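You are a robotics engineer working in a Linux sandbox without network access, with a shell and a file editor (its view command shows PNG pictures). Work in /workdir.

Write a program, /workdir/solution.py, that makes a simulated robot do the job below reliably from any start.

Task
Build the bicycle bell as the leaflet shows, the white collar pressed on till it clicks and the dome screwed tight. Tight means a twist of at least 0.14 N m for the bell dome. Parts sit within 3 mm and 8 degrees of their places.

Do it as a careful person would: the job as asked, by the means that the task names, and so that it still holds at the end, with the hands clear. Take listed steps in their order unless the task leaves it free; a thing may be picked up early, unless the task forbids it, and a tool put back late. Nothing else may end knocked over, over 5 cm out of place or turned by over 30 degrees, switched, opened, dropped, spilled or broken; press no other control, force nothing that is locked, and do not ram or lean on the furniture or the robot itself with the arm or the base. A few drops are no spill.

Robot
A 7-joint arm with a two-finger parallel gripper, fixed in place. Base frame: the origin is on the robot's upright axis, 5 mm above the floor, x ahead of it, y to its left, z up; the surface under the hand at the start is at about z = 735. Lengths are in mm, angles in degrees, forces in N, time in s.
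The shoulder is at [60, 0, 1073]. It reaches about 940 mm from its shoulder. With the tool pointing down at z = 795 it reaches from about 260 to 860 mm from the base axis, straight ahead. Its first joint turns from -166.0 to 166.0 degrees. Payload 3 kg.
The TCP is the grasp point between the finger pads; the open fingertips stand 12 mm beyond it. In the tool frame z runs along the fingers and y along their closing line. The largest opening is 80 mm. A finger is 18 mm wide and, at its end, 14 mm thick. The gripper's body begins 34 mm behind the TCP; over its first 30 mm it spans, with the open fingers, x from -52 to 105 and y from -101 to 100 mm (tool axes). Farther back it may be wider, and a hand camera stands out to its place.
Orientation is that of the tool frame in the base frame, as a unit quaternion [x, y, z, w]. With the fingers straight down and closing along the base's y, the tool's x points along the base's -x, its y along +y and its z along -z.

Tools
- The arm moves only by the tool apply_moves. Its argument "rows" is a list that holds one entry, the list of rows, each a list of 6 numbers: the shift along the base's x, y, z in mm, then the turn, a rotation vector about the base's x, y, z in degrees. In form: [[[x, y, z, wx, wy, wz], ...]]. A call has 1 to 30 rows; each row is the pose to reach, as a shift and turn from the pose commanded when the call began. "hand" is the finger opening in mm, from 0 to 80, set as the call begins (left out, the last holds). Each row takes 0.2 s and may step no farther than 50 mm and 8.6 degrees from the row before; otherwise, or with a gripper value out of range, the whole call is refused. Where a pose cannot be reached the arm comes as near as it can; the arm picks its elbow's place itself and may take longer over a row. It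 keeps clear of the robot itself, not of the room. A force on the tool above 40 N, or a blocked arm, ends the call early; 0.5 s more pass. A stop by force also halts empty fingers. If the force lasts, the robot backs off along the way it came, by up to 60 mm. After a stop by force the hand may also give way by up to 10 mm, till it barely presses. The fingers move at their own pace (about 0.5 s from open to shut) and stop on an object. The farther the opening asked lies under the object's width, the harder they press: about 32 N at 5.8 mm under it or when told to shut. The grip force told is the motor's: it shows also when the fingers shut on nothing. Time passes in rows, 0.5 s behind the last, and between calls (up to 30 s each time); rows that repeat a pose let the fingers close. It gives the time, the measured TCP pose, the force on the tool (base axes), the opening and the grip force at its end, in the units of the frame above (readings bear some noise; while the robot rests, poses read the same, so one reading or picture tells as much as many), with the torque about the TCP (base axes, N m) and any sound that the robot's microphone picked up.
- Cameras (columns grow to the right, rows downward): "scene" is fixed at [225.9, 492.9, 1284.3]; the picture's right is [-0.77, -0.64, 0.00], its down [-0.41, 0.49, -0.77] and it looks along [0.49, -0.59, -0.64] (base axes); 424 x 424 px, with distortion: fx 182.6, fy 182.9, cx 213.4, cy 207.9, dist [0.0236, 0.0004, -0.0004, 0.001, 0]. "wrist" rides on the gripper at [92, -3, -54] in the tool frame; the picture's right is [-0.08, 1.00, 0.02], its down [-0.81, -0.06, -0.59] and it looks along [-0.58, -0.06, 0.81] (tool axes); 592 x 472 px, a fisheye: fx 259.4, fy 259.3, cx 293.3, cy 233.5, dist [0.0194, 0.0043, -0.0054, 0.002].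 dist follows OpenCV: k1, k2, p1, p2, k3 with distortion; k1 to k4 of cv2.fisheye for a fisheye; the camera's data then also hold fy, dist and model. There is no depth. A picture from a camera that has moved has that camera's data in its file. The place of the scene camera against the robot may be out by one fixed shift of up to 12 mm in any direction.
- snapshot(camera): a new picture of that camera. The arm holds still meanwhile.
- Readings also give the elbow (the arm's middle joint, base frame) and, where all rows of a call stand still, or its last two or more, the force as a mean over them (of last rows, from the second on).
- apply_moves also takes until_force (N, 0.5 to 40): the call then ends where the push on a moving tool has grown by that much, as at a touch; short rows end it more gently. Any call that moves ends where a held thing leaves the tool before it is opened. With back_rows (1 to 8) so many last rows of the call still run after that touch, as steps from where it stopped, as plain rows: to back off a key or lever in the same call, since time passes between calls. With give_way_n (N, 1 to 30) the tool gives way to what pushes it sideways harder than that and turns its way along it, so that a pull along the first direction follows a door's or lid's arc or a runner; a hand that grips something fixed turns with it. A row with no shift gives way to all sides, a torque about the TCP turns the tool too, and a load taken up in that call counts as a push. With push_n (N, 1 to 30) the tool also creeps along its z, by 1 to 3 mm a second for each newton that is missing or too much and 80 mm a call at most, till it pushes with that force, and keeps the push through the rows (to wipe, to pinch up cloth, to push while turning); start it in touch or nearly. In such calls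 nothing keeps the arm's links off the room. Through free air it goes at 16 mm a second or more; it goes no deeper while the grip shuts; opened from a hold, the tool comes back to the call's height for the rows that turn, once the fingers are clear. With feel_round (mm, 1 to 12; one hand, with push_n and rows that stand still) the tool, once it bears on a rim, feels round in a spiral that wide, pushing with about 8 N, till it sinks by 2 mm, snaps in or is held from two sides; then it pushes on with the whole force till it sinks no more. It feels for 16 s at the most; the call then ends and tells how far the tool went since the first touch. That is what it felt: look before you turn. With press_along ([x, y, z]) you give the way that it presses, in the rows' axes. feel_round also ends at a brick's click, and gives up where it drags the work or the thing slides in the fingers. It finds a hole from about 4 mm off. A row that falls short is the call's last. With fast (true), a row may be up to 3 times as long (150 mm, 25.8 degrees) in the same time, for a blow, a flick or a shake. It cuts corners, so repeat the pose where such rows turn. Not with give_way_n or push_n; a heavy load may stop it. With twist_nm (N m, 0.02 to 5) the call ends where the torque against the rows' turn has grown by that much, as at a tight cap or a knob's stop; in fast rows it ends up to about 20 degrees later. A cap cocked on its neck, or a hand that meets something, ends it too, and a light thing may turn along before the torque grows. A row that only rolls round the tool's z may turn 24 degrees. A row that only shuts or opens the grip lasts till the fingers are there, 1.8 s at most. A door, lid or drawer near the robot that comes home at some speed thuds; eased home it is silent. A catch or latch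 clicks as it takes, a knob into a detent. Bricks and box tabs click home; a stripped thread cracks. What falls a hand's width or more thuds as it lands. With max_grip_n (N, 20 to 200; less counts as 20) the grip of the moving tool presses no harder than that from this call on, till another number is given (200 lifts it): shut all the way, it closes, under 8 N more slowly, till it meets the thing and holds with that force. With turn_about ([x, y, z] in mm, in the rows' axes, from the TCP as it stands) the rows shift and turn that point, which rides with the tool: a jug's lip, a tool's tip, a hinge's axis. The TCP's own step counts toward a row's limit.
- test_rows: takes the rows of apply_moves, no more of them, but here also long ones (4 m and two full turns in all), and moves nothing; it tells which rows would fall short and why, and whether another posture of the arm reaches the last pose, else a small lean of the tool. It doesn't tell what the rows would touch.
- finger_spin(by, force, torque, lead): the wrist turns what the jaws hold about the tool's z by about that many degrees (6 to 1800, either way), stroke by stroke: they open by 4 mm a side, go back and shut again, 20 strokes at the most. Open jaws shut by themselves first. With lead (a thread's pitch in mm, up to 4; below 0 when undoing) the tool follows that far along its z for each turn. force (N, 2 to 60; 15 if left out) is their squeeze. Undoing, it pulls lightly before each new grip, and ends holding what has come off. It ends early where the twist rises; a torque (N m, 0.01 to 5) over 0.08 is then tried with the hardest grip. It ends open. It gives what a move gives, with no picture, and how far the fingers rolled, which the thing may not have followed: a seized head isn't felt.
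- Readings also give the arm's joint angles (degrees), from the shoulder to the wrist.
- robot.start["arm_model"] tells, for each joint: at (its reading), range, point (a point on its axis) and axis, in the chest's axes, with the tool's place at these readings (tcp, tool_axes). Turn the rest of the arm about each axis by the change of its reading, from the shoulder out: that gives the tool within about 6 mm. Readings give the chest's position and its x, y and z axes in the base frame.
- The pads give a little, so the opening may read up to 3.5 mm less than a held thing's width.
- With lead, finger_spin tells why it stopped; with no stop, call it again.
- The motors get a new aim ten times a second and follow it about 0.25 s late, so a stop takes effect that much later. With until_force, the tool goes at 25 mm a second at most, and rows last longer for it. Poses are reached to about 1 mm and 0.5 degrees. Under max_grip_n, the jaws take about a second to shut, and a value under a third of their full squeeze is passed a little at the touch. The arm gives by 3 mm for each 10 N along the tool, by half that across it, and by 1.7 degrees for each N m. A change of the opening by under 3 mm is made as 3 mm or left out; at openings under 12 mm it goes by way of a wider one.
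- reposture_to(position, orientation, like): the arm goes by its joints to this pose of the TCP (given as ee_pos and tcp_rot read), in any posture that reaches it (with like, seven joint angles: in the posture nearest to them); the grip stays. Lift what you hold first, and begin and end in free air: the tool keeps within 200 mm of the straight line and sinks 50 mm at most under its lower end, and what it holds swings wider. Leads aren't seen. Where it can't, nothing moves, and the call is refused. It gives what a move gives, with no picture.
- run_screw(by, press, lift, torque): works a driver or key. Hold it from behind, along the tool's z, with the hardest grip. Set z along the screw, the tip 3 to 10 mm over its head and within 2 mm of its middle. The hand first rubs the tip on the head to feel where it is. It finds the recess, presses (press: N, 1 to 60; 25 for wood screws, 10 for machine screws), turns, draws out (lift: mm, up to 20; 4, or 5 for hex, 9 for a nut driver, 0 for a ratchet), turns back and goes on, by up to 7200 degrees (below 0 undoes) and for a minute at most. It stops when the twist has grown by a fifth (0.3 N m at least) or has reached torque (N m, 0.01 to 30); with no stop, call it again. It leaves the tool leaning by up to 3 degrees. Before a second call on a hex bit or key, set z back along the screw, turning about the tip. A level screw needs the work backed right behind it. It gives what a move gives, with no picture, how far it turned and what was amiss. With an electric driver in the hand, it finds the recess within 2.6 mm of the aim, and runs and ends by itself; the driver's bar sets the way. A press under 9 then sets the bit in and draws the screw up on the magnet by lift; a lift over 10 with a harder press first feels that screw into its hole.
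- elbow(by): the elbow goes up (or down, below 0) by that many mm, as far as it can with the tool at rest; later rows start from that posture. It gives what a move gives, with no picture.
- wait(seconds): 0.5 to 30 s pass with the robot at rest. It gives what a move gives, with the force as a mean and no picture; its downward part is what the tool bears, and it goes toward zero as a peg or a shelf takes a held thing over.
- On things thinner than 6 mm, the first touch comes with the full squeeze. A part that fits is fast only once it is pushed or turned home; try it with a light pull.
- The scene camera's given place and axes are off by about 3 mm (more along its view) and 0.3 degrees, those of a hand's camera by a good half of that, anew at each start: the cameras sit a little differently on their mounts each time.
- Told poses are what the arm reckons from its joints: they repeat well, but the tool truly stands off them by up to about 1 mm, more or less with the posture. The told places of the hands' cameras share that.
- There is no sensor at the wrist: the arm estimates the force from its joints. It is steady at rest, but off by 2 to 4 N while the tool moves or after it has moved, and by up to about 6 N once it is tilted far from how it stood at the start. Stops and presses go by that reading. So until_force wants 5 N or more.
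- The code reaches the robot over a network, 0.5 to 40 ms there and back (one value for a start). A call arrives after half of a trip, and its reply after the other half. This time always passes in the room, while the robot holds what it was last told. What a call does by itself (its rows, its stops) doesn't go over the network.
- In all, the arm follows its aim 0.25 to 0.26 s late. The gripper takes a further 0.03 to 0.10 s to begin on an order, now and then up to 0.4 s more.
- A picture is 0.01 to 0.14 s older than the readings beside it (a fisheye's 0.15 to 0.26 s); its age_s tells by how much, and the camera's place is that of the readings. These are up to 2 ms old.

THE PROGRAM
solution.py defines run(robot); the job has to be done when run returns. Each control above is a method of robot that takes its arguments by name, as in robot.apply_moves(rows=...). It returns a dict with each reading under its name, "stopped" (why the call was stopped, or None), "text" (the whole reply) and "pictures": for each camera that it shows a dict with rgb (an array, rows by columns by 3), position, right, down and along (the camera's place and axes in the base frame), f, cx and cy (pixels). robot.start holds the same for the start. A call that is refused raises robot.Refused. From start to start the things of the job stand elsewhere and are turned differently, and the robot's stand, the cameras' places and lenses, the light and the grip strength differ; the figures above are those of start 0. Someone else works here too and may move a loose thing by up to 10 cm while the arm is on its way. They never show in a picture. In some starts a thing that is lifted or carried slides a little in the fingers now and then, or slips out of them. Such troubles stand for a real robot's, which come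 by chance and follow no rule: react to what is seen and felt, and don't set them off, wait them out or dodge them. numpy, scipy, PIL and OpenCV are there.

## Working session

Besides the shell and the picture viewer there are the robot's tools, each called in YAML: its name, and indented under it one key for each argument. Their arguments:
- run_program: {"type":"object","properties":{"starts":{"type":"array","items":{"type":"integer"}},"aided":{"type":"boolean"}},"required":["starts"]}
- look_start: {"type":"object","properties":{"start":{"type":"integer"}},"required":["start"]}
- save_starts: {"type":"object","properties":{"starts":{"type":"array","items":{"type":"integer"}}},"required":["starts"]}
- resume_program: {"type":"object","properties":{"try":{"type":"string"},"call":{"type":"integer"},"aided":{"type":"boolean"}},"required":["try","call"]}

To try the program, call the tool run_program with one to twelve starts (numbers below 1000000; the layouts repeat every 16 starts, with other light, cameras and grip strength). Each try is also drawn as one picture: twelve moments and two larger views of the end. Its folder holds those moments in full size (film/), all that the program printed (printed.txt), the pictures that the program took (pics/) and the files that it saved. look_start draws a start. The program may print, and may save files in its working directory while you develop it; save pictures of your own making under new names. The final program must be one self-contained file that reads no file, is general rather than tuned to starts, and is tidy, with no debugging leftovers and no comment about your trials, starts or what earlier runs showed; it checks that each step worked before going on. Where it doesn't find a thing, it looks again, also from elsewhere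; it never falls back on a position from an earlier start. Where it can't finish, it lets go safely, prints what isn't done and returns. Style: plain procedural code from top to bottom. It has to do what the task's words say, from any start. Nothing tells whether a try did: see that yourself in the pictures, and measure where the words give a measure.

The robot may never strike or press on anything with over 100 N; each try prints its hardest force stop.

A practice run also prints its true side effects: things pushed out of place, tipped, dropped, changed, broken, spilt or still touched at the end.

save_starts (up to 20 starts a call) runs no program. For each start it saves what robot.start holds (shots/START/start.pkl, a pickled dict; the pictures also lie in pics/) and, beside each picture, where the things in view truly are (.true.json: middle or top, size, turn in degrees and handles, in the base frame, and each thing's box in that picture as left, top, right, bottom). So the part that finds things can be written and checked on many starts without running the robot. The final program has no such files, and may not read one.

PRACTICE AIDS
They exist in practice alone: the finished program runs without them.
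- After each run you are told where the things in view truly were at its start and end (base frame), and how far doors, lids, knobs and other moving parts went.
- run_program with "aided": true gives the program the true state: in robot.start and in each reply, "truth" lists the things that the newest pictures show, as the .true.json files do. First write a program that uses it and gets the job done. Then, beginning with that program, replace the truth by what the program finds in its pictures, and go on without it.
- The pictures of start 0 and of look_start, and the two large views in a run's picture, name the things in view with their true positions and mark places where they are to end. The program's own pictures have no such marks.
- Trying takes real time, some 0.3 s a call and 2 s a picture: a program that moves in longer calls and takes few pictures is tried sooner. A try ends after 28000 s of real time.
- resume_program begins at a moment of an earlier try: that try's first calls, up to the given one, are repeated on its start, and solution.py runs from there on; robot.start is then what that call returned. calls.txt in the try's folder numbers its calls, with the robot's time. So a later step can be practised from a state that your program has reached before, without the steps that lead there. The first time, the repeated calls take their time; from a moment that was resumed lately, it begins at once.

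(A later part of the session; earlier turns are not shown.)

```bash
cd /workdir && sed -n 510,980p solution.py
```

```text
SHOULDER = np.array([60.0, 0.0, 1073.0])
UPPER_ARM, FOREARM = 327.0, 393.0
EYE = (88, 0, -52)                      # the wrist camera, roughly, in tool axes
SPREAD = 9                              # how much wider than a part the fingers open
APPROACH = np.outer((-0.3, 12, 25, 45, 70), UP)
LEANS = (0, 7, -7, 14, -14, 22, -22, 29, -30, -38, -45)
# For close looks: how far the fingers stand past the point, how high over it, and their lean.
STEEP_LOOKS = ((35, 50, 0), (0, 50, 0), (35, 75, 0), (0, 75, 0), (30, 75, 12), (25, 90, 24), (0, 100, 0),
               (-35, 50, 0), (0, 130, 0), (0, 130, 24))
SLANT_LOOKS = ((-15, 30, 0), (-10, 50, 12), (-5, 75, 24), (-40, 55, 0), (-70, 90, 0))
# For wide looks: x, y and height over the board, and the heading.
WIDE_LOOKS = ((-30, 40, 190, 0), (30, 40, 190, 180), (0, -90, 130), (200, -40), (-180, -40), (0, -170, 240))


def note(job, reading):
    """Keeps the reading; raises Mishap if a held part is gone or the move was stopped."""
    job.reading = reading
    job.tool = shift(*reading["ee_pos"])
    job.tool[:3, :3] = Rotation.from_quat(reading["tcp_rot"]).as_matrix()
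    job.clicked |= any(sound in (reading.get("heard") or "") for sound in ("snap", "click"))
    stopped = reading["stopped"] or ""
    if job.hold is not None and ("left the tool" in stopped or reading["grip_width"] < 0.85 * job.width - 3):
        job.hold = None
        raise Mishap("it left the fingers")
    if stopped:
        raise Mishap(stopped)
    return reading


def step(job, change, hold=0, pace=5.3, **options):
    """Shifts and turns the tool with a gentle start and end; hold rows of rest follow."""
    change = np.asarray(change, float)
    length, angle = np.linalg.norm(change[:3]), np.linalg.norm(change[3:])
    count = int(np.ceil(max(1, length / 30, angle / pace, np.sqrt(length / 3))))
    if count + hold > 30:
        step(job, change / 2, **options)
        return step(job, change / 2, hold, **options)
    shares = np.r_[(1 - np.cos(np.linspace(0, np.pi, count + 1)[1:])) / 2, np.ones(hold)]
    return note(job, job.robot.apply_moves(rows=[np.outer(shares, change).tolist()], **options))


def lift(job, height, hold=0):
    return step(job, [0, 0, height, 0, 0, 0], hold)


def set_fingers(job, opening):
    return step(job, np.zeros(6), hold=2 if opening else 6, hand=opening, max_grip_n=30)["grip_width"]


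def wrist_turn(tool):
    """The heading against the arm's plane, counted within the last joint's travel."""
    return wrap(heading_of(tool) - bearing(tool[:, 3]) - 45) + 45


def move(job, goal, hold=0, **options):
    swing = wrist_turn(goal) - wrist_turn(job.tool)
    if abs(swing) > 130:
        step(job, [0, 0, 0, 0, 0, swing - np.sign(swing) * 110], **options)
    return step(job, difference(job.tool, goal), hold, **options)


def aloft(job, tool):
    """The pose raised to where the hand and what it holds pass over everything on the board."""
    lowest = apply(tool, hand_model(60, 0, 1)["corners"])[:, 2].min()
    if job.hold is not None:
        lowest = min(lowest, apply(tool, job.load)[:, 2].min() + 6)
    return nudged(tool, max(job.board[2, 3] + POST_TOP + 18 - lowest, 0) * UP)


def travel(job, goal, **options):
    """Goes up, across and down to the goal; the options apply to the way across."""
    if aloft(job, job.tool)[2, 3] > job.tool[2, 3] + 2:
        move(job, aloft(job, job.tool))
    move(job, aloft(job, goal), **options)
    if aloft(job, goal)[2, 3] > goal[2, 3] + 2:
        move(job, goal)
    if distance(job.tool, goal) > 15:
        raise Mishap("the arm fell short")


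def align(job, goal, slack=0.7):
    """Moves, then works off what the joints' stickiness left over; slack is allowed in height."""
    free = np.array(job.reading["force"])
    move(job, goal, hold=4)
    for attempt in range(8):
        if np.linalg.norm(job.reading["force"] - free) > 9:
            raise Mishap("the hand met something")
        rest = difference(job.tool, goal)
        if np.hypot(*rest[:2]) < 0.3 + 0.04 * attempt and abs(rest[2]) < slack:
            break
        step(job, 0.8 * rest, hold=3)


def lower(job, level, sways=()):
    """Sinks to the level in small steps; returns the height left if something holds the tool up.

    sways are sideways shifts that are tried under that light pressure before giving up.
    """
    aim, free, sways = job.tool[:3, 3].copy(), job.reading["force"][2], list(sways)
    while (left := job.tool[2, 3] - level) > 0.5:
        lag = job.tool[:3, 3] - aim
        if lag[2] < 1.8 or lag[2] < 3.2 and job.reading["force"][2] - free < 5:
            change = -min(1.1, left) * UP
        elif sways:
            change = [*(lag[:2] + sways.pop(0)), 0]
        else:
            lift(job, lag[2] - 0.5, hold=1)
            return left
        step(job, [*change, 0, 0, 0], hold=1)
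        aim += change
    return 0.0


def look(job):
    """A wrist view, taken once the arm has come to rest."""
    note(job, job.robot.wait(seconds=1.0))
    view = make_view(job.robot.snapshot(camera="wrist")["pictures"]["wrist"])
    view.update(pose=view["told"] @ job.mount, tool=job.tool, blue=job.blue)
    return view


# ---------------------------------------------------------------- choosing where the hand goes

# Cost, extra opening and margin, from roomy to tight; each bump into something rules the tightest out.
ROOM_FOR_FINGERS = ((0, SPREAD, 3), (6, SPREAD, 1), (30, 4, 0.5))


def fixtures(job):
    return [(STAND, job.stand), (KIT, job.board)]


def loose_parts(job, but=None):
    return [(part.model, part.pose) for part in job.parts if part.pose is not None and part is not but]


def obstacles(job, but=None):
    return [*fixtures(job), (PLATE, job.stand), (ROOM, job.board), (job.clutter, job.board), *loose_parts(job, but)]


def raised_points(job, but, level):
    points = np.vstack([apply(pose, model["edges"][:, 0]) for model, pose in obstacles(job, but)])
    return points[points[:, 2] > level]


def collides(model, pose, others):
    for other, where in others:
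        relative = inverse(pose) @ where
        if (inside(model, apply(relative, other["edges"][:, 0])).any()
                or inside(other, apply(inverse(relative), model["corners"])).any()):
            return True
    return False


def is_clear(model, pose, shifts, others):
    return not any(collides(model, nudged(pose, by), others) for by in shifts)


def reachable(tool):
    """Whether the arm is long enough for the pose, and its wrist bends and turns far enough."""
    flange = apply(tool, (0, 0, -207)) - SHOULDER
    out = np.r_[polar(1, bearing(flange)), 0]
    across = out - out @ tool[:3, 2] * tool[:3, 2]
    wrist = flange - 88 * across / np.linalg.norm(across)
    span = np.linalg.norm(wrist)
    bend = np.arccos(np.clip((span ** 2 + FOREARM ** 2 - UPPER_ARM ** 2) / (2 * span * FOREARM), -1, 1))
    dip = bend - np.arcsin(wrist[2] / span) + np.radians(12)
    backward = tool[:3, 2] @ (np.sin(dip) * out + np.cos(dip) * UP)
    return span < 711 and backward < 0.45 and -110 < wrist_turn(tool) < 200


def viewpoints(job, point, stances):
    """Yields places of the hand that give close, unhindered views of the point, each from another side."""
    others, turns = obstacles(job), []
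    for (ahead, height, lean), side in itertools.product(stances, (30, -30, 90, -90, 60, -60, 120, 150, 0)):
        tool = shift(*point) @ turn(z=bearing(point) + side) @ hand_pose((ahead, 0, height), 0, lean)
        eye = apply(tool, EYE)
        if (all(abs(side - other) > 45 for other in turns) and reachable(tool)
                and is_clear(hand_model(60, 0, 4), tool, np.outer((0, 30), UP), others)
                and not any(hidden(point + grid(5, 5, [4]), eye, *other).mean() > 0.3 for other in fixtures(job))):
            turns.append(side)
            yield tool


def lean_of(tool):
    """The lean about the closing line: above 0 with the camera's side low."""
    return np.degrees(np.arctan2(-tool[2, 0], -tool[2, 2]))


def ways_out(job, part):
    """The paths, the shortest first, on which the part gets out from under whatever overhangs it."""
    paths, others = [], fixtures(job)
    roomy = part.pose @ np.diag([1.08, 1.08, 1, 1])
    for length, direction in [(0, 0), *itertools.product((12, 24, 36, 48), range(0, 360, 30))]:
        aside = job.board[:3, :2] @ polar(length, direction)
        path = [aside * share + 3 * UP for share in (0, 0.3, 0.7, 1)] + [aside + up * UP for up in (10, 20, 30, 40)]
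        if not any(collides(part.model, nudged(roomy if by[2] > 3 else part.pose, by), others) for by in path):
            paths.append(path)
            if not length:
                break
    return paths or [[40 * UP]]


def fingertip(lean):
    """Leads from the middle of the fingertips' lowest rounding to the TCP."""
    return shift((CORNER - 8.9) * np.clip(lean / 30, -1, 1), 0, CORNER - TIP)


def grip_choices(job, part):
    """Yields every way to take the part, as (cost, tool pose, grip)."""
    floor = apply(part.pose, part.model["corners"])[:, 2].min()
    target = wrist_turn(job.stand @ hand_pose((0, 0, 0), part.heading))
    for rank, grip in enumerate(part.grips):
        x, z, axis, _, depth = grip
        point = apply(part.pose, (x, 0, z))
        tips = {max(point[2] - depth, level): extra for level, extra in ((point[2] - 1, 40), (floor + 0.8, 5), (0, 0))}
        spins = [0] if part.period or axis == 2 else range(0, 180, 10)
        for spin, side, lean in itertools.product(spins, (1, -1), LEANS):
            closing = side * (part.pose @ turn(z=spin))[:3, axis]
            if abs(closing[2]) > 0.35:
                continue
            hand = turn(z=bearing(closing) - 90) @ turn(x=np.degrees(closing[2]))
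            upright = lean_of(inverse(part.pose) @ hand @ turn(y=180 - lean))
            tilt_left = 120 if axis == 2 else abs(upright - np.clip(upright, min(LEANS), max(LEANS)))
            on_end = part.period > 0 and axis == 1 and tilt_left > 50
            cost = 3 * tilt_left + 200 * on_end + abs(lean) + 100 * abs(closing[2]) + 20 * rank
            for (tip, shallow), aside in itertools.product(tips.items(), (0, -3, 3, -5.5, 5.5)):
                tool = shift(*point[:2], tip + CORNER) @ hand @ shift(x=aside) @ turn(y=180 - lean) @ fingertip(lean)
                yield cost + shallow + 10 * abs(aside) + 0.03 * abs(wrist_turn(tool) - target), tool, grip


def plan_pick(job, part):
    """The best grip that the hand has reach and room for: (tool pose, grip, opening, shift before lifting) or None.

    After a bump, grips that close along another line are preferred.
    """
    others, paths = obstacles(job, part), ways_out(job, part)
    choices = [(cost + extra + sum(25 * (tool[:3, 1] @ line) ** 2 for line in part.bumps), tool, grip, spread, margin)
               for cost, tool, grip in grip_choices(job, part) if reachable(tool)
               for extra, spread, margin in ROOM_FOR_FINGERS[:max(3 - len(part.bumps), 1)]]
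    for _, tool, grip, spread, margin in sorted(choices, key=lambda choice: choice[0]):
        width = grip[3]
        if is_clear(hand_model(width, spread, margin), tool, APPROACH, others):
            for path in paths:
                if is_clear(hand_model(width, 0, 0.5), tool, path, others):
                    return tool, grip, width + spread, path[-1][:2]
    return None


def plan_drag(job, part):
    """A pose in which the shut fingertips bear on the part, a shift that slides it into the open, and the way in.

    The fingers come straight down, or else at the shift's end and from there in under what overhangs the part.
    """
    others, centre, hand = obstacles(job, part), middle(part, part.pose), hand_model(0, 0, 1)
    raised = raised_points(job, part, job.board[2, 3] + 3)[:, :2]
    points = apply(part.pose, part.model["edges"][:, 0])
    radius = np.ptp(part.model["corners"][:, 1]) / 2
    top = points[np.hypot(*(points - centre)[:, :2].T) < radius + 1, 2].max()

    def merit(by):
        end = centre + by
        off_board = max((np.abs(apply(inverse(job.board), end)[:2]) - (215, 105)).max(), 0)
        return min(np.hypot(*(raised - end[:2]).T).min(), 35) - 0.3 * np.hypot(*end[:2]) - off_board

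    spots = centre[:2] + [(0, 0), *polar(0.7 * radius, range(0, 360, 45))]
    tools = [hand_pose([*spot, top + CORNER], bearing(centre) + heading, lean) @ fingertip(lean) @ shift(y=aside)
             for aside, spot, lean, heading in itertools.product((0, 7, -7), spots, LEANS, range(0, 360, 15))]
    tools = [tool for tool in tools if reachable(tool) and not collides(hand, tool, others)]
    shifts = [job.stand[:3, :2] @ polar(length, way) for length in (15, 25, 45, 70) for way in range(0, 360, 15)]
    for by in sorted(shifts, key=merit, reverse=True):
        path = np.outer(np.linspace(0, 1, 10), by)
        if is_clear(part.model, nudged(part.pose, 1.5 * UP), path[1:], others):
            for tool in tools:
                if is_clear(hand, tool, [*(by + APPROACH), *path], others):
                    for way_in in (0 * by, by):
                        if is_clear(hand, tool, [*(way_in + APPROACH), *np.linspace(0, way_in, 6) + 5 * UP], others):
                            return tool, by, way_in
    raise Mishap("it lies where the hand can't get at it")


def plan_place(job, part):
    """The tool pose that seats the held part and how far above it the fingers must let go."""
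    tools = [part.seat @ turn(z=spin) @ inverse(job.hold) for spin in range(0, 360, part.period or 5)]
    others = obstacles(job, part)
    for tool in sorted(tools, key=lambda tool: abs(wrap(heading_of(tool) - part.heading))):
        tool = job.stand @ tool
        if reachable(tool) and tilt_of(tool) > 150:
            for short in np.arange(0, part.entry - 1.7, 0.2):
                if not collides(hand_model(job.width, 5, 0.5), nudged(tool, (short - 1.4) * UP), others):
                    return tool, short
    raise Mishap("it has to be put down and taken another way")


def resting(job, tool, level):
    """The tool pose moved up or down till the held part or a finger is just above the level."""
    points = np.vstack([job.load, hand_model(job.width, 0, 1)["corners"]])
    return nudged(tool, (level + 1.4 - apply(tool, points)[:, 2].min()) * UP)


def propped(job, lean):
    """Yields tool poses, in the board's axes, that stand the held part against an edge about half as high as it."""
    for x, y, foot, top, outward in PROPS:
        tool = resting(job, hand_pose((0, 0, 0), 180 * (lean > 0), lean), foot)
        points = apply(tool, job.load)
        if 0.35 < (top - foot) / job.width < 0.7:
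            for gap in (1, 2, 3, 4):
                yield shift(x, y) @ turn(z=outward) @ shift(x=gap - points[points[:, 2] < top, 0].min()) @ tool


def plan_set_down(job, part):
    """A tool pose that puts the held part down as nearly upright as the hand allows.

    A gear or dome that would fall back from there is propped up, to be turned further with the next grip.
    """
    others, upright = obstacles(job, part), lean_of(inverse(job.hold))
    wanted = 0 if abs(job.hold[1, 2]) > 0.7 else np.clip(upright, min(LEANS), max(LEANS))
    leans = np.linspace(wanted, 0, 8)
    tools = [resting(job, hand_pose((x, -97, 0), heading, lean), 0)
             for lean, x, heading in itertools.product(leans, (90, -95, 0), (90, 180, 0, 150, 30, 135, 45, 270))]
    if wanted and (part.model is GEAR or part.model is DOME) and abs(upright - wanted) > 70:
        tools = [tool for lean in leans[:5] for tool in propped(job, lean)] + tools
    for tool in job.board @ tools:
        if (reachable(tool) and is_clear(hand_model(job.width, SPREAD, 1), tool, APPROACH, others)
                and is_clear(part.model, tool @ job.hold, APPROACH, others)):
            return tool
    raise GiveUp(f"there is no room to put the {part.name} down")


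# ---------------------------------------------------------------- finding the work

def over_board(job, x=0, y=-40, height=210, heading=90):
    return job.board @ hand_pose((x, y, height), heading)


def look_from(job, tool, opening=80):
    travel(job, tool, hand=opening)
    return look(job)


def look_at_stand(job, heading=90):
    return look_from(job, job.stand @ turn(z=heading) @ hand_pose((20, 0, POST_TOP + 40), 0), 60)


def find_stand(job, view):
    """Finds the stand in a wide view: near its last pose, or else anywhere on the board."""
    for yaws, shifts in (((-3, 0, 3), grid(15, 1.2, (-8, 0, 8))), (range(-42, 43, 6), grid(120, 2))):
        rough = search([view], STAND, [job.stand @ turn(z=yaw) for yaw in yaws], shifts)[1]
        score, pose = refine([view], STAND, rough, (3, 3, 6, 0, 0, 3))
        if score > 0.3:
            return pose
    raise GiveUp("the stand with the bell's base wasn't found")


def find_clutter(job, view):
    """Large things beside the board, as columns of points: whatever hasn't the table's colour."""
    xs, ys = np.arange(-540, 541, 10), np.arange(-300, 121, 10)
    spots = box(xs, ys, [-BOARD_THICKNESS]).reshape(len(xs), -1, 3)
    pixels = project(view, apply(job.board, spots))
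    colour = tint(view, pixels)
    beyond = (np.abs(spots[..., :2]) - (230, 120)).max(-1) * framed(view, pixels)
    table = np.median(colour[(beyond > 20) & (beyond < 70)], axis=0)
    odd = (np.linalg.norm((colour - table) * (0.4, 1, 1), axis=-1) > 0.55) & (beyond > 20)
    odd = cv2.morphologyEx(odd.astype(np.uint8), cv2.MORPH_OPEN, np.ones((7, 7))) > 0
    columns = spots[::2, ::2][odd[::2, ::2]][:, None] + np.outer(range(0, 101, 20), UP)
    return {"edges": columns.reshape(-1, 1, 3), "planes": []}


def survey(job):
    """Finds the board, looking round if need be, the stand on it and, roughly, the parts."""
    for around in (None, 0, 40, -40, 80, -80, 120, -120):
        if around is not None:
            move(job, hand_pose([*polar(500, around / 2), TABLE + 340], around / 2), hand=80)
            move(job, hand_pose([*polar(500, around), TABLE + 340], around))
        score, job.board = find_board(look(job), TABLE + BOARD_THICKNESS)
        if score > 0.3:
            view = look_from(job, over_board(job))
            score, job.board = find_board(view, job.board[2, 3])
        if score > 0.4:
            break
    else:
        raise GiveUp("the board with the parts wasn't found")
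    job.stand = job.board @ shift(y=10)
    job.stand = find_stand(job, view)
    views = calibrate(job)
    view["pose"] = view["told"] @ job.mount
    job.board[2, 3] = job.stand[2, 3]
    job.board = search([view], KIT, [job.board @ turn(z=yaw / 2) for yaw in range(-6, 7)], grid(10, 1))[1]
    job.board = refine([view, *views], KIT, job.board, (2, 2, 0, 0, 0, 1), [(STAND, job.stand)])[1]
    bare = apply(job.board, box(range(-120, 120, 8), range(-110, -50, 8), [0]))
    job.blue = view["blue"] = np.median(sample(view["rgb"], project(view, bare[None]))[0], axis=0)
    job.first_view = job.overview = view
    job.clutter = find_clutter(job, look_from(job, over_board(job, y=-170, height=300)))
    for part in job.parts:
        if part.holder is None:
            part.pose = next(iter(sightings(job, view, part)), None)
        else:
            part.pose = job.board @ shift(*part.holder)


def calibrate(job):
    """Views the stand and the fingers from several sides; solves for the stand's pose and the camera's true seat."""
    views, sights = [], []
    for heading in (90, 10, 160, 230):
        view = look_at_stand(job, heading)
        views.append(view)
        rough = search([view], STAND, [job.stand], grid(10, 0.7, (-6, -3, 0, 3, 6)))[1]
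        pose = refine([view], STAND, rough, (2, 2, 3, 0, 0, 2))[1]
        job.stand[2, 3] = pose[2, 3]
        sights.append((view, STAND, None, pose))
        for side in (0, 180):
            pad = job.tool @ turn(z=side) @ shift(y=job.reading["grip_width"] / 2)
            rough = search([view], PAD, [pad], grid(8, 0.5))[1]
            sights.append((view, PAD, pad, refine([view], PAD, rough, (2, 2, 2, 0, 0, 0))[1]))

    def settle(change):
        job.mount = shift(*change[:3]) @ turn(*change[3:6])
        for view in views:
            view["pose"] = view["told"] @ job.mount
        job.stand = nudged(pose, change[6:9], change[9] * UP)
        return [job.stand if fixed is None else fixed for _, _, fixed, _ in sights]

    def residuals(change):
        return np.concatenate([0.3 * change[:3], 3 * change[3:6]] + [
            misfit(sight[0], placed, pair) for sight, placed, pair in zip(sights, settle(change), pairs)])

    change, places = np.zeros(10), [sight[3] for sight in sights]
    for reach in (2, 2, 1.5):
        pairs = [snap_edges(view, model, placed, reach) for (view, model, *_), placed in zip(sights, places)]
        change = least_squares(residuals, change, loss="soft_l1", f_scale=0.3).x
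        places = settle(change)
    if match(views, STAND, job.stand)[0] < 0.3:
        raise GiveUp("the views of the stand don't agree")
    return views


def track_stand(job, view, screens):
    """Follows the stand, which is loose; False if it isn't near where it was."""
    screens = [*screens, *[(part.model, part.pose) for part in job.parts if part.done]]
    starts = [search([view], STAND, [job.stand @ turn(z=yaw)], grid(5, 0.4), screens, detail=1000)[1]
              for yaw in (-3, -1.5, 0, 1.5, 3)]
    score, pose = best_of(refine([view], STAND, start, (1, 1, 0, 0, 0, 2), screens, reaches=(2, 1.5))
                          for start in [job.stand, *starts])
    if score > 0.3:
        move_stand(job, pose)
    return score > 0.3


def move_stand(job, pose):
    for part in job.parts:
        if part.done:
            part.pose = pose @ inverse(job.stand) @ part.pose
    job.stand = pose


def find_stand_anew(job):
    travel(job, over_board(job))
    pose = find_stand(job, look(job))
    move_stand(job, nudged(pose, (job.stand[2, 3] - pose[2, 3]) * UP))


def view_of_stand(job, heading=90, screens=()):
    """A close view of the stand, which is looked for anew if it has been moved."""
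    for aside in (0, 20, -20):
        view = look_at_stand(job, heading + aside)
        if track_stand(job, view, [(model, job.stand @ seat) for model, seat in screens]):
            return view
        find_stand_anew(job)
    raise GiveUp("the stand can't be made out")


def lying(part, rest, yaw, spot):
```

```bash
cd /workdir && sed -n 980,1190p solution.py
```

```text
def lying(part, rest, yaw, spot):
    """The part's pose with its middle over the spot, resting at the spot's height."""
    pose = turn(z=yaw) @ rest
    corners = apply(pose, part.model["corners"])
    return nudged(pose, spot - [*(corners.min(0) + corners.max(0))[:2] / 2, corners[:, 2].min()])


def middle(part, pose):
    return apply(pose, part.model["flesh"]).mean(0)


def turned_over(part, pose):
    return pose @ shift(z=part.model["corners"][:, 2].max()) @ turn(x=180)


def supports(job, eye, point):
    """Where the line of sight through the point passes over faces that a part can lie on, the highest first."""
    faces = [(job.stand @ shift(z=FLOOR), (24, 24), 5), (job.stand @ shift(z=PLATE_TOP), (59, 42), 6),
             (job.board @ shift(*BLOCK), (20, 17), 30), (job.board, (230, 120), 25),
             (job.board @ shift(z=-BOARD_THICKNESS), (900, 900), 0)]
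    for face, half, doubt in faces:
        spot = eye + (point - eye) * (eye[2] - face[2, 3] - 5) / (eye[2] - point[2]) - 5 * UP
        beyond = (np.abs(apply(inverse(face), spot)[:2]) - half).max()
        if beyond < doubt:
            yield spot
        if beyond < -doubt:
            return


def can_lean(job, part, pose):
    """Whether something bears the part in this pose, and props it if it is aslant; a bare peg must not pass for it."""
    centre, points = middle(part, pose), apply(pose, part.model["edges"][:, 0])
    lowest = points[:, 2].min()
    return (any(lowest > spot[2] - 2.5 for spot in supports(job, centre + 200 * UP, centre))
            and not is_clear(part.model, pose, np.outer((-2, -4, -7), UP), obstacles(job, part))
            and (abs(tilt_of(pose) - 90) < 25 or cdist(raised_points(job, part, lowest + 2), points).min() < 5)
            and (part.period or cdist(apply(job.board, PEGS)[:, :2], [centre[:2]]).min() > 5)
            and has_room(job, part, nudged(pose, 2 * UP)))


def has_room(job, part, pose):
    flesh = apply(pose, part.model["flesh"])
    return all(inside(model, apply(inverse(where), flesh)).mean() < 0.15 for model, where in obstacles(job, part))


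def identify(job, views, part, point, reach):
    """The best resting pose within reach of the line of sight through the point, as (score, pose)."""
    eye, screens = views[0]["pose"][:3, 3], [(STAND, job.stand)]
    shifts = grid(reach, 1.6 * np.linalg.norm(point - eye) / views[0]["focal"][0])
    cases = [(spot, rest, shifts, -0.05 * (abs(rest[2, 2]) < 0.999))
             for spot in supports(job, eye, point) for rest in part.rests]
    if part.holder is not None and (len(views) > 1 or not part.taken):
        cases += [(peg, part.rests[0], grid(3, 0.75), 0.1) for peg in apply(job.board, PEGS)
                  if np.linalg.norm(peg - point) < reach + 12]
    fits = [(0.0, shift(*point))]
    for spot, rest, shifts, bonus in cases:
        period = part.period if abs(rest[2, 2]) > 0.999 else 360
        poses = [lying(part, rest, yaw, spot) for yaw in range(0, period or 1, 8 if part.period else 20)]
        rough = search(views, part.model, poses, shifts, detail=40)[1]
        score, pose = refine(views, part.model, rough, (2, 2, 0, 0, 0, 8 * bool(period)), screens)
        if has_room(job, part, pose):
            fits.append((score + bonus * (score > 0.35), pose))
    return best_of(fits)


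def measure(job, views, part, point):
    """The part's pose near the point in close views, resting or leaning on something, as (score, pose)."""
    screens = fixtures(job) + [(other.model, other.pose) for other in job.parts if other.done]
    plain, pose = identify(job, views, part, point, 5 + np.ptp(part.model["corners"][:, 0]) / 6)
    score = min(plain, own_match(views, part.model, pose, screens) + 0.02)
    if len(views) != 2:
        for merit, free in (refine(views, part.model, pose, (3, 3, 3, 15, 15, 8), screens, (5, 4, 3, 2)),
                            search_freely(views, part.model, point, screens)):
            merit = min(merit, own_match(views, part.model, free, screens) + 0.02) - 0.06
            if merit > score and can_lean(job, part, free):
                score, pose = merit, free
    if part.model is RING or part.model is COLLAR:
        rival = SimpleNamespace(**{**vars(part), "model": COLLAR if part.model is RING else RING})
        if identify(job, views, rival, middle(part, pose), 4)[0] > max(score, plain) + 0.02:
            score = 0
        # Their two faces look alike; the collar's top is kept track of from its last pose.
        top = part.pose[:3, 2] if part.model is COLLAR and part.pose is not None else UP
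        if pose[:3, 2] @ top < 0:
            pose = turned_over(part, pose)
    return score, pose


def novelty(view, earlier, ground):
    """How much the ground has changed between two views from the same place, from 0 to 1."""
    if np.linalg.norm(difference(view["pose"], earlier["pose"])) > 10:
        return np.zeros(ground.shape[:2])
    now, then = (cv2.blur(tint(one, project(one, ground)), (3, 3)) for one in (view, earlier))
    now -= np.median(now - then, axis=(0, 1))
    near = np.ones((3, 3))
    return np.clip(np.maximum(now - cv2.dilate(then, near), cv2.erode(then, near) - now).max(-1) / 0.1 - 0.7, 0, 1)


def newness(job, part, pose):
    """From 0 where the place looks as it did at the outset to 1 where it has changed.

    A place that can't be compared counts half for a part that may have fallen there.
    """
    centre, size = middle(part, pose), np.ptp(part.model["corners"][:, 1])
    view = job.overview
    if hidden([centre], view["pose"][:3, 3], STAND, job.stand)[0] or not framed(view, project(view, centre)):
        return 0.5 * part.taken
    patch = (centre + grid(1.5 * size, size / 10)).reshape(31, 31, 3)
    return min(3 * novelty(view, job.first_view, patch)[11:20, 11:20].mean(), 1)


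def sightings(job, view, part):
    """The poses at which the part may show in a wide view, the likeliest first."""
    cell, eye = 1.5, view["pose"][:3, 3]
    xs, ys = np.arange(-420, 420, cell), np.arange(-300, 150, cell)
    ground = apply(job.board, box(xs, ys, [12]).reshape(len(xs), -1, 3))
    share = likeness(view, ground, part.model)
    size = np.ptp(part.model["corners"], axis=0)
    blur = min(size[:2]) / 4 / cell
    fresh = cv2.GaussianBlur(share * novelty(view, job.first_view, ground), (0, 0), blur)
    for line in (np.ones((1, 61)), np.ones((61, 1))):
        share -= cv2.morphologyEx(share, cv2.MORPH_OPEN, line)
    blobs = cv2.GaussianBlur(share, (0, 0), blur) - cv2.GaussianBlur(share, (0, 0), 3 * blur) + 2 * fresh
    for x, y, _ in job.clutter["edges"][::6, 0]:
        blobs[np.ix_(np.abs(xs - x) < 45, np.abs(ys - y) < 30)] = 0
    peaks = (blobs == cv2.dilate(blobs, np.ones((13, 13)))) & (blobs > max(0.05, 0.2 * blobs.max()))
    fits = []
    for point in ground[peaks][np.argsort(-blobs[peaks])]:
        known = any(hidden([point + 0.2 * (point - eye)], eye, *other)[0] for other in loose_parts(job, part))
        if not known and len(fits) < (14 if size.max() < 15 else 5):
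            score, pose = identify(job, [view], part, point, 2 + size.max() / 2.5)
            fits.append((score + 0.4 * newness(job, part, pose), pose))
    fits.sort(key=lambda pair: distance(pair[1], job.board) / 1500 - pair[0])
    return [pose for score, pose in fits if score > 0.28]


def guesses(job, part):
    """Points where the part may be: where it was last seen, then what looks from ever other places turn up."""
    if part.pose is not None:
        yield middle(part, part.pose)
    job.overview = look_from(job, job.first_view["tool"])
    yield from (middle(part, pose) for pose in sightings(job, job.overview, part)[:3])
    if part.holder is not None:
        yield middle(part, job.board @ shift(*part.holder))
    for count, stance in enumerate(WIDE_LOOKS):
        if reachable(over_board(job, *stance)):
            view = look_from(job, over_board(job, *stance))
            yield from (middle(part, pose) for pose in sightings(job, view, part)[:3])
        if count == 0:
            yield from apply(job.stand, box((-12, 12), (-12, 12), [FLOOR + 7]))


def follow_dome(job, view, part, point):
    """Keeps track of the dome, which is big enough to be in the hand's way; True if it has turned up near the point."""
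    dome, eye = job.parts[-1], view["pose"][:3, 3]
    spots = apply(inverse(job.board), point) * (1, 1, 0) + grid(60, 3, [10])
    ground = apply(job.board, spots)
    green = ground[(likeness(view, ground[None], DOME)[0] > 0.9) & (np.abs(spots[:, :2]) < (250, 120)).all(1)]
    known = 0 if dome.pose is None else hidden(green + 0.3 * (green - eye), eye, DOME, dome.pose).sum()
    if part is dome or len(green) - known < 50:
        return False
    score, pose = identify(job, [view], dome, green.mean(0), 25)
    moved = score > 0.4 and (dome.pose is None or distance(pose, dome.pose) > 5)
    if moved:
        dome.pose = pose
    return moved


def inspect(job, part, point):
    """Looks at the point from two sides, and from a third unless the part plainly still is on its holder."""
    views = [look_from(job, tool, 60) for tool in itertools.islice(viewpoints(job, point, STEEP_LOOKS), 2)]
    for view in views:
        follow_dome(job, view, part, point)
    if len(views) == 2 and not part.taken:
        score, pose = measure(job, views, part, point)
        if score > 0.44 and tilt_of(pose) < 1 and 7 < pose[2, 3] - job.board[2, 3] < 12:
            return score, pose
    views += [look_from(job, tool, 60) for tool in itertools.islice(viewpoints(job, point, SLANT_LOOKS), 1)]
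    return measure(job, views, part, point) if views else (0, shift(*point))


def locate(job, part):
    """Looks till the part shows plainly and returns its pose; failing that, the likeliest of the faint finds.

    A find is passed over once several picks at it have come to nothing.
    """
    plain = 0.5 if part.model is DOME else 0.43 if part.model is RING or part.model is COLLAR else 0.28
    for _ in range(2):
        tried, faint = [], []
        for point in guesses(job, part):
            if any(np.linalg.norm(point - other) < 5 for other in tried):
                continue
            tried.append(point)
            score, pose = inspect(job, part, point)
            part.pose = None
            misses = sum(distance(pose, miss) < 5 for miss in part.misses)
            if score > plain and misses < 4:
                return pose
            if score > 0.72 * plain and misses < 2:
                faint.append((score + 0.1 * newness(job, part, pose), pose))
        if faint:
            return best_of(faint)[1]
    raise GiveUp(f"the {part.name} wasn't found where the hand can get at it")


# ---------------------------------------------------------------- handling a part

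def fingers(job):
    return hand_model(round(job.reading["grip_width"]), 0, 0), job.tool


def take_hold(job, part, grip, opening):
```

```bash
cd /workdir && sed -n 1183,1490p solution.py
```

```text
# ---------------------------------------------------------------- handling a part

def fingers(job):
    return hand_model(round(job.reading["grip_width"]), 0, 0), job.tool


def take_hold(job, part, grip, opening):
    """Shuts the fingers on the part and keeps its pose in the hand."""
    x, z, _, width, _ = grip
    reading = set_fingers(job, 0)
    if not max(width - 4, 1) < reading < width + 2.5:
        set_fingers(job, opening)
        raise Mishap(f"the fingers shut to {reading} mm")
    job.hold, job.width, part.taken = inverse(job.tool) @ part.pose, width, True
    job.hold[1, 3] -= apply(job.hold, (x, 0, z))[1]
    job.load = apply(job.hold, part.model["corners"])


def let_go(job, part, spread):
    part.pose, job.hold = job.tool @ job.hold, None
    set_fingers(job, job.width + spread)


def go_over(job, part, tool, opening):
    """Brings the fingers over the part and makes sure that it is still there, unless a second search has shown it."""
    above = apply(part.pose, part.model["corners"])[:, 2].max() + TIP + 16 - tool[2, 3]
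    while above < 70 and collides(hand_model(opening, 0, 3), nudged(tool, (above - 3) * UP), fixtures(job)):
        above += 5
    travel(job, nudged(tool, above * UP), hand=opening)
    view, screens = look(job), [fingers(job), *fixtures(job)]
    if follow_dome(job, view, part, tool[:3, 3]):
        raise Mishap("the dome has been put beside it")
    shown = len(seen_edges(view, part.model, part.pose, screens)) > 0.6 * len(seen_edges(view, part.model, part.pose))
    if shown and distance(part.pose, part.doubted) > 2:
        score, pose = search([view], part.model, [part.pose], grid(4, 0.5), screens)
        if score < 0.2 or distance(pose, part.pose) > 2.5:
            part.doubted = part.pose
            raise Mishap("it isn't where it was a moment ago")


def drag(job, part):
    """Slides the part under the fingertips to where it can be taken."""
    tool, by, way_in = plan_drag(job, part)
    go_over(job, part, nudged(tool, way_in), 0)
    for stop in (way_in + 4 * UP, 4 * UP):
        align(job, nudged(tool, stop), slack=1.2)
    lower(job, tool[2, 3] - 1)
    rows = np.outer(np.r_[np.zeros(4), np.linspace(0, 1, 20)], [*by, 0, 0, 0])
    note(job, job.robot.apply_moves(rows=[rows.tolist()], push_n=5, press_along=[0, 0, -1]))
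    part.pose = nudged(part.pose, by)


def pick(job, part):
    part.misses.append(part.pose)
    plan = plan_pick(job, part)
    if plan is None:
        drag(job, part)
        raise Mishap("it had to be slid into the open")
    tool, grip, opening, aside = plan
    go_over(job, part, tool, opening)
    roomy = opening >= grip[3] + SPREAD and is_clear(hand_model(grip[3], SPREAD, 3), tool, APPROACH + 3 * UP,
                                                     obstacles(job, part))
    try:
        align(job, nudged(tool, (3 if roomy else job.tool[2, 3] - tool[2, 3]) * UP), slack=1.2)
        if lower(job, tool[2, 3]) > 2.5:
            raise Mishap("the fingers met something on the way down")
    except Mishap:
        part.bumps.append(tool[:3, 1])
        raise
    take_hold(job, part, grip, opening)
    part.pose, part.bumps, part.misses = None, [], []
    lift(job, 3 if aside.any() else 10, hold=1)
    if aside.any():
        step(job, [*aside, 0, 0, 0, 0], hold=1)


def check_hold(job, part, view):
    """Measures whether the part has slid, tipped or turned in the fingers."""
    screens, held = [fingers(job)], job.tool @ job.hold
    pivot = job.tool @ shift(z=TIP - 2)
    turns = itertools.product(range(-24, 25, 2), range(-6, 7, 2)) if part.model is LEVER else [(0, 0)]
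    poses = [pivot @ turn(y=tip) @ inverse(pivot) @ held @ turn(z=yaw) for tip, yaw in turns]
    points = apply(job.hold, part.model["edges"][:, 0])
    overlap = np.clip(TIP - points[abs(points[:, 0]) < 9, 2].min(initial=TIP), 2, 8)
    before = search([view], part.model, [held], grid(0, 1, np.arange(-0.8, 0.9, 0.2)), screens)[0]
    score, pose = search([view], part.model, poses, grid(0, 1, np.arange(-overlap, 2, 0.2)), screens)
    if score > before + 0.06:
        job.hold = inverse(job.tool) @ pose
        job.load = apply(job.hold, part.model["corners"])


def place(job, part):
    """Carries the held part to its pin, feeds it on and lets go."""
    travel(job, aloft(job, plan_place(job, part)[0]))
    view = look(job)
    if not track_stand(job, view, [fingers(job), (part.model, job.tool @ job.hold)]):
        find_stand_anew(job)
        raise Mishap("the stand isn't where it was")
    check_hold(job, part, view)
    tool, short = plan_place(job, part)
    for offset in [(0, 0), *polar(1.1, [0, 180, 90, 270]), *polar(2.0, range(0, 360, 45))]:
        aim = nudged(tool, apply(turn(z=heading_of(tool)), (*offset, part.entry + 2.5)))
        align(job, aim, slack=1.2)
        lower(job, tool[2, 3] + max(short, part.entry - 3.5), [(0, 0), *polar(0.8, [0, 180, 90, 270])])
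        if job.tool[2, 3] - tool[2, 3] < max(short + 0.6, part.entry - 2.5):
            lower(job, tool[2, 3] + short)
            return let_go(job, part, 5)
        lift(job, 3, hold=1)
    raise Mishap("it didn't go onto its pin")


def set_down(job, part):
    tool = plan_set_down(job, part)
    travel(job, nudged(tool, 8 * UP))
    lift(job, 0, hold=2)
    lower(job, tool[2, 3])
    let_go(job, part, SPREAD)
    step(job, [*(-15 * job.tool[:3, 2]), 0, 0, 0], hold=2)


def seat_error(job, part):
    """Looks at the stand: the part's height over its seat and its turn from it, both endless if it isn't there.

    A ring's turn is that about the post, where the striker arm has carried it.
    """
    views = [view_of_stand(job, heading, [(part.model, part.seat)]) for heading in (145, 35)]
    screens = [(STAND, job.stand)] + [(p.model, p.pose) for p in job.parts if p.done and p is not part]
    seat = job.stand @ part.seat
    pivot = job.stand if part.model is RING else seat
    yaws = range(-36, 37, 3) if part.period or part.model is RING else [0]
    poses = [pivot @ turn(z=yaw) @ inverse(pivot) @ seat for yaw in yaws]
    rough = search(views, part.model, poses, grid(1.2, 0.4, np.arange(-5, part.entry + 1, 0.5)), screens)[1]
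    score, pose = refine(views, part.model, rough, (1, 1, 2, 0, 0, 3 * bool(part.period)), screens, (2, 1.5))
    if score < 0.25 or part.model is not DOME and pose[2, 3] < seat[2, 3] - 3:
        return np.inf, np.inf
    part.pose = pose
    pointer = pose[:, 3] - pivot[:, 3] if part.model is RING else pose[:, 0]
    return pose[2, 3] - seat[2, 3], wrap(bearing(pointer) - bearing(seat[:, 0]), 180)


def square(job, part, twist):
    """Turns the lever or the striker arm on its pin by shutting the fingers on one end, where that end belongs."""
    tool = job.stand @ part.seat @ hand_pose(np.add(part.end, TIP * UP), 0)
    travel(job, nudged(tool, 12 * UP), hand=min(22 + 1.1 * abs(twist), 60))
    align(job, nudged(tool, 7 * UP), slack=1.2)
    if lower(job, tool[2, 3]):
        raise Mishap("the fingers met something on the way down")
    set_fingers(job, 0)
    set_fingers(job, 22)


def is_seated(job, part):
    """Whether the part sits in its place; one that is merely turned on its pin is set straight."""
    height, twist = seat_error(job, part)
    if part.end and height < 2.2 and abs(twist) > 3.5:
        square(job, part, twist)
        height, twist = seat_error(job, part)
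    return height < (12 if part.model is COLLAR else 2.2) and abs(twist) < 5.5


# ---------------------------------------------------------------- the steps of the job

STROKE = 100            # the turn that the fingers can make without meeting the lever's thumb pad
TIGHT = 0.2             # N m, with a margin over what is asked for


def straighten(job, part):
    if not is_seated(job, part):
        raise Mishap(f"the {part.name} doesn't sit in its place")


def fit(job, part):
    """Puts the part on its pin, from wherever it now is, and sees that it sits there."""
    if job.hold is not None:
        set_down(job, part)
    if not (part.taken and is_seated(job, part)):
        if part.model is RING and any(other.taken for other in job.parts if other.model is RING):
            straighten(job, job.parts[2])
        part.pose = locate(job, part)
        pick(job, part)
        place(job, part)
        straighten(job, part)
    part.done = True


def press(job, collar):
    """Pushes on the collar's top, one finger each side of the post, till it clicks.

    A collar that goes all the way down without a click is upside down, and is taken off again.
    """
    if not collar.done:
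        fit(job, collar)
    view_of_stand(job)
    tool = job.stand @ hand_pose((0, 0, POST_TOP + TIP + 2), 180)
    travel(job, nudged(tool, 4 * UP), hand=7.5)
    align(job, tool, slack=1.2)
    free = job.reading["force"][2]
    for _ in range(40):
        if job.clicked or lift(job, -1.0, hold=1)["force"][2] - free > 31:
            break
    lift(job, 25)
    if not job.clicked:
        collar.done = False
        if seat_error(job, collar)[0] < 0.7:
            collar.pose = turned_over(collar, collar.pose)
            pick(job, collar)
        raise Mishap("it didn't click")


def turn_dome(job, warily):
    """Turns the held dome clockwise by one stroke; True if the twist rose well above that of free running first."""
    end, rise = job.turned + STROKE, 0.0
    while job.turned < end:
        angle = min(1.2 if warily or rise > 0.12 else 20 if job.turned < THREAD - 180 else 6, end - job.turned)
        job.twists.append(step(job, [0, 0, 0, 0, 0, -angle], pace=10)["wrist_torque"][2])
        job.turned += angle
        free = np.median(job.twists)
        rise = job.twists[-1] - free
        if np.mean(job.twists[-2:]) - free > 0.28 or rise > 0.36:
            return True
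    return False


def tighten(job, dome):
    """Screws the dome down, till it is seen to be home and resists a fresh grip at once.

    The twist on it is what the wrist is relieved of as the fingers open.
    """
    if not dome.done:
        fit(job, dome)
    elif job.hold is not None:
        let_go(job, dome, SPREAD)
    resisted = False
    for stroke in range(26):
        if resisted or stroke % 5 == 0:
            height = seat_error(job, dome)[0]
            if np.isinf(height):
                dome.done = False
                raise Mishap("it can't be made out on the post")
            tool = dome.pose @ hand_pose((0, 0, TIP + 2.5), dome.heading)
            travel(job, tool, hand=58 + SPREAD)
        else:
            tool = nudged(tool, -PITCH * STROKE / 360 * UP)
            step(job, difference(job.tool, tool) * [0, 0, 0, 0, 0, 1], pace=11)
        align(job, tool)
        take_hold(job, dome, dome.grips[0], 58 + SPREAD)
        lift(job, -1.2)
        start, again = job.turned, resisted
        resisted = turn_dome(job, again)
        twist = lift(job, 1.0)["wrist_torque"][2]
        let_go(job, dome, SPREAD)
        twist -= job.reading["wrist_torque"][2]
        if resisted and again and job.turned - start <= 12 and twist > TIGHT:
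            if height > -2.2:
                raise GiveUp("the dome jams before it is down")
            print(f"dome: tight at {twist:.2f} N m")
            return
    raise GiveUp("the dome doesn't get tight")


def loosen(job):
    """Opens fingers that have shut on something they weren't meant to carry."""
    if job.hold is None and job.reading["grasp_force"] > 5:
        set_fingers(job, min(job.reading["grip_width"] + 6, 80))


def persist(job, action, part):
    for _ in range(4 if action is straighten else 24):
        try:
            loosen(job)
            return action(job, part)
        except Mishap as mishap:
            print(f"{part.name}: {mishap}")
    raise GiveUp(f"every try to {action.__name__} the {part.name} went wrong")


def clear_away(job, part):
    """Lets go of whatever is held, where it can't fall, and takes the hand away from the work."""
    loosen(job)
    if job.hold is not None and part.done:
        let_go(job, part, SPREAD)
    elif job.hold is not None:
        set_down(job, part)
    if job.clutter is not None:
        travel(job, over_board(job))


def run(robot):
    job = SimpleNamespace(robot=robot, parts=list_parts(), mount=np.eye(4), board=None, stand=None, clutter=None,
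                          blue=None, hold=None, load=None, width=0, clicked=False, turned=0, twists=[])
    note(job, robot.start)
    lever, gear, arm, left_ring, right_ring, collar, dome = job.parts
    steps = [(fit, lever), (fit, gear), (fit, arm), (fit, left_ring), (fit, right_ring), (fit, collar),
             (press, collar), (straighten, right_ring), (straighten, lever), (fit, dome), (tighten, dome)]
    try:
        survey(job)
        while steps:
            persist(job, *steps[0])
            steps.pop(0)
        print("The bell is built.")
    except (GiveUp, Mishap, robot.Refused) as trouble:
        print(f"Stopped: {trouble}. Not done:", ", ".join(f"{action.__name__} {part.name}" for action, part in steps))
    try:
        clear_away(job, steps[0][1] if steps else dome)
    except (GiveUp, Mishap, robot.Refused) as trouble:
        print(f"The hand couldn't be taken away: {trouble}")
```

run_program:
  starts: [5119,49]

```text
start 5119: the program ran to its end; ended at 1038 s after 732 calls; force stops 0; side effects: none; picture: runs/046_start5119/film.png
truly, at the start (base frame, mm): thumb lever middle [619.0, 403.0, 770.0], turned -34.0 degrees; gear wheel middle [722.0, 376.0, 768.0], turned -98.0 degrees; striker arm middle [716.0, 439.0, 773.0], turned -94.0 degrees; bell dome middle [750.0, 103.0, 767.0], turned 146.0 degrees; bell stand middle [693.0, 268.0, 799.0], turned -84.0 degrees; bell kit board middle [683.0, 267.0, 767.0], turned -84.0 degrees
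truly, at the end (base frame, mm): thumb lever middle [680.0, 284.0, 824.0], turned -83.0 degrees; bell dome middle [694.0, 267.0, 834.0], turned 145.0 degrees; bell stand middle [694.0, 267.0, 799.0], turned -84.0 degrees; bell kit board middle [684.0, 267.0, 767.0], turned -84.0 degrees; bell leaflet middle [916.0, 297.0, 876.0], turned -84.0 degrees
dome: tight at 0.46 N m
The bell is built.

start 49: the program ran to its end; ended at 1015 s after 708 calls; force stops 0; side effects: none; picture: runs/046_start49/film.png
truly, at the start (base frame, mm): thumb lever middle [575.0, 387.0, 766.0], turned 171.0 degrees; gear wheel middle [692.0, 403.0, 764.0], turned -40.0 degrees; striker arm middle [650.0, 450.0, 769.0], turned 146.0 degrees; bell dome middle [840.0, 155.0, 763.0], turned 160.0 degrees; bell stand middle [731.0, 297.0, 796.0], turned -49.0 degrees; bell kit board middle [723.0, 291.0, 764.0], turned -49.0 degrees
truly, at the end (base frame, mm): thumb lever middle [711.0, 304.0, 820.0], turned -52.0 degrees; bell dome middle [731.0, 298.0, 830.0], turned -127.0 degrees; bell stand middle [731.0, 298.0, 796.0], turned -49.0 degrees; bell kit board middle [723.0, 291.0, 764.0], turned -49.0 degrees; bell leaflet middle [896.0, 456.0, 873.0], turned -48.0 degrees
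dome: tight at 0.44 N m
The bell is built.
```

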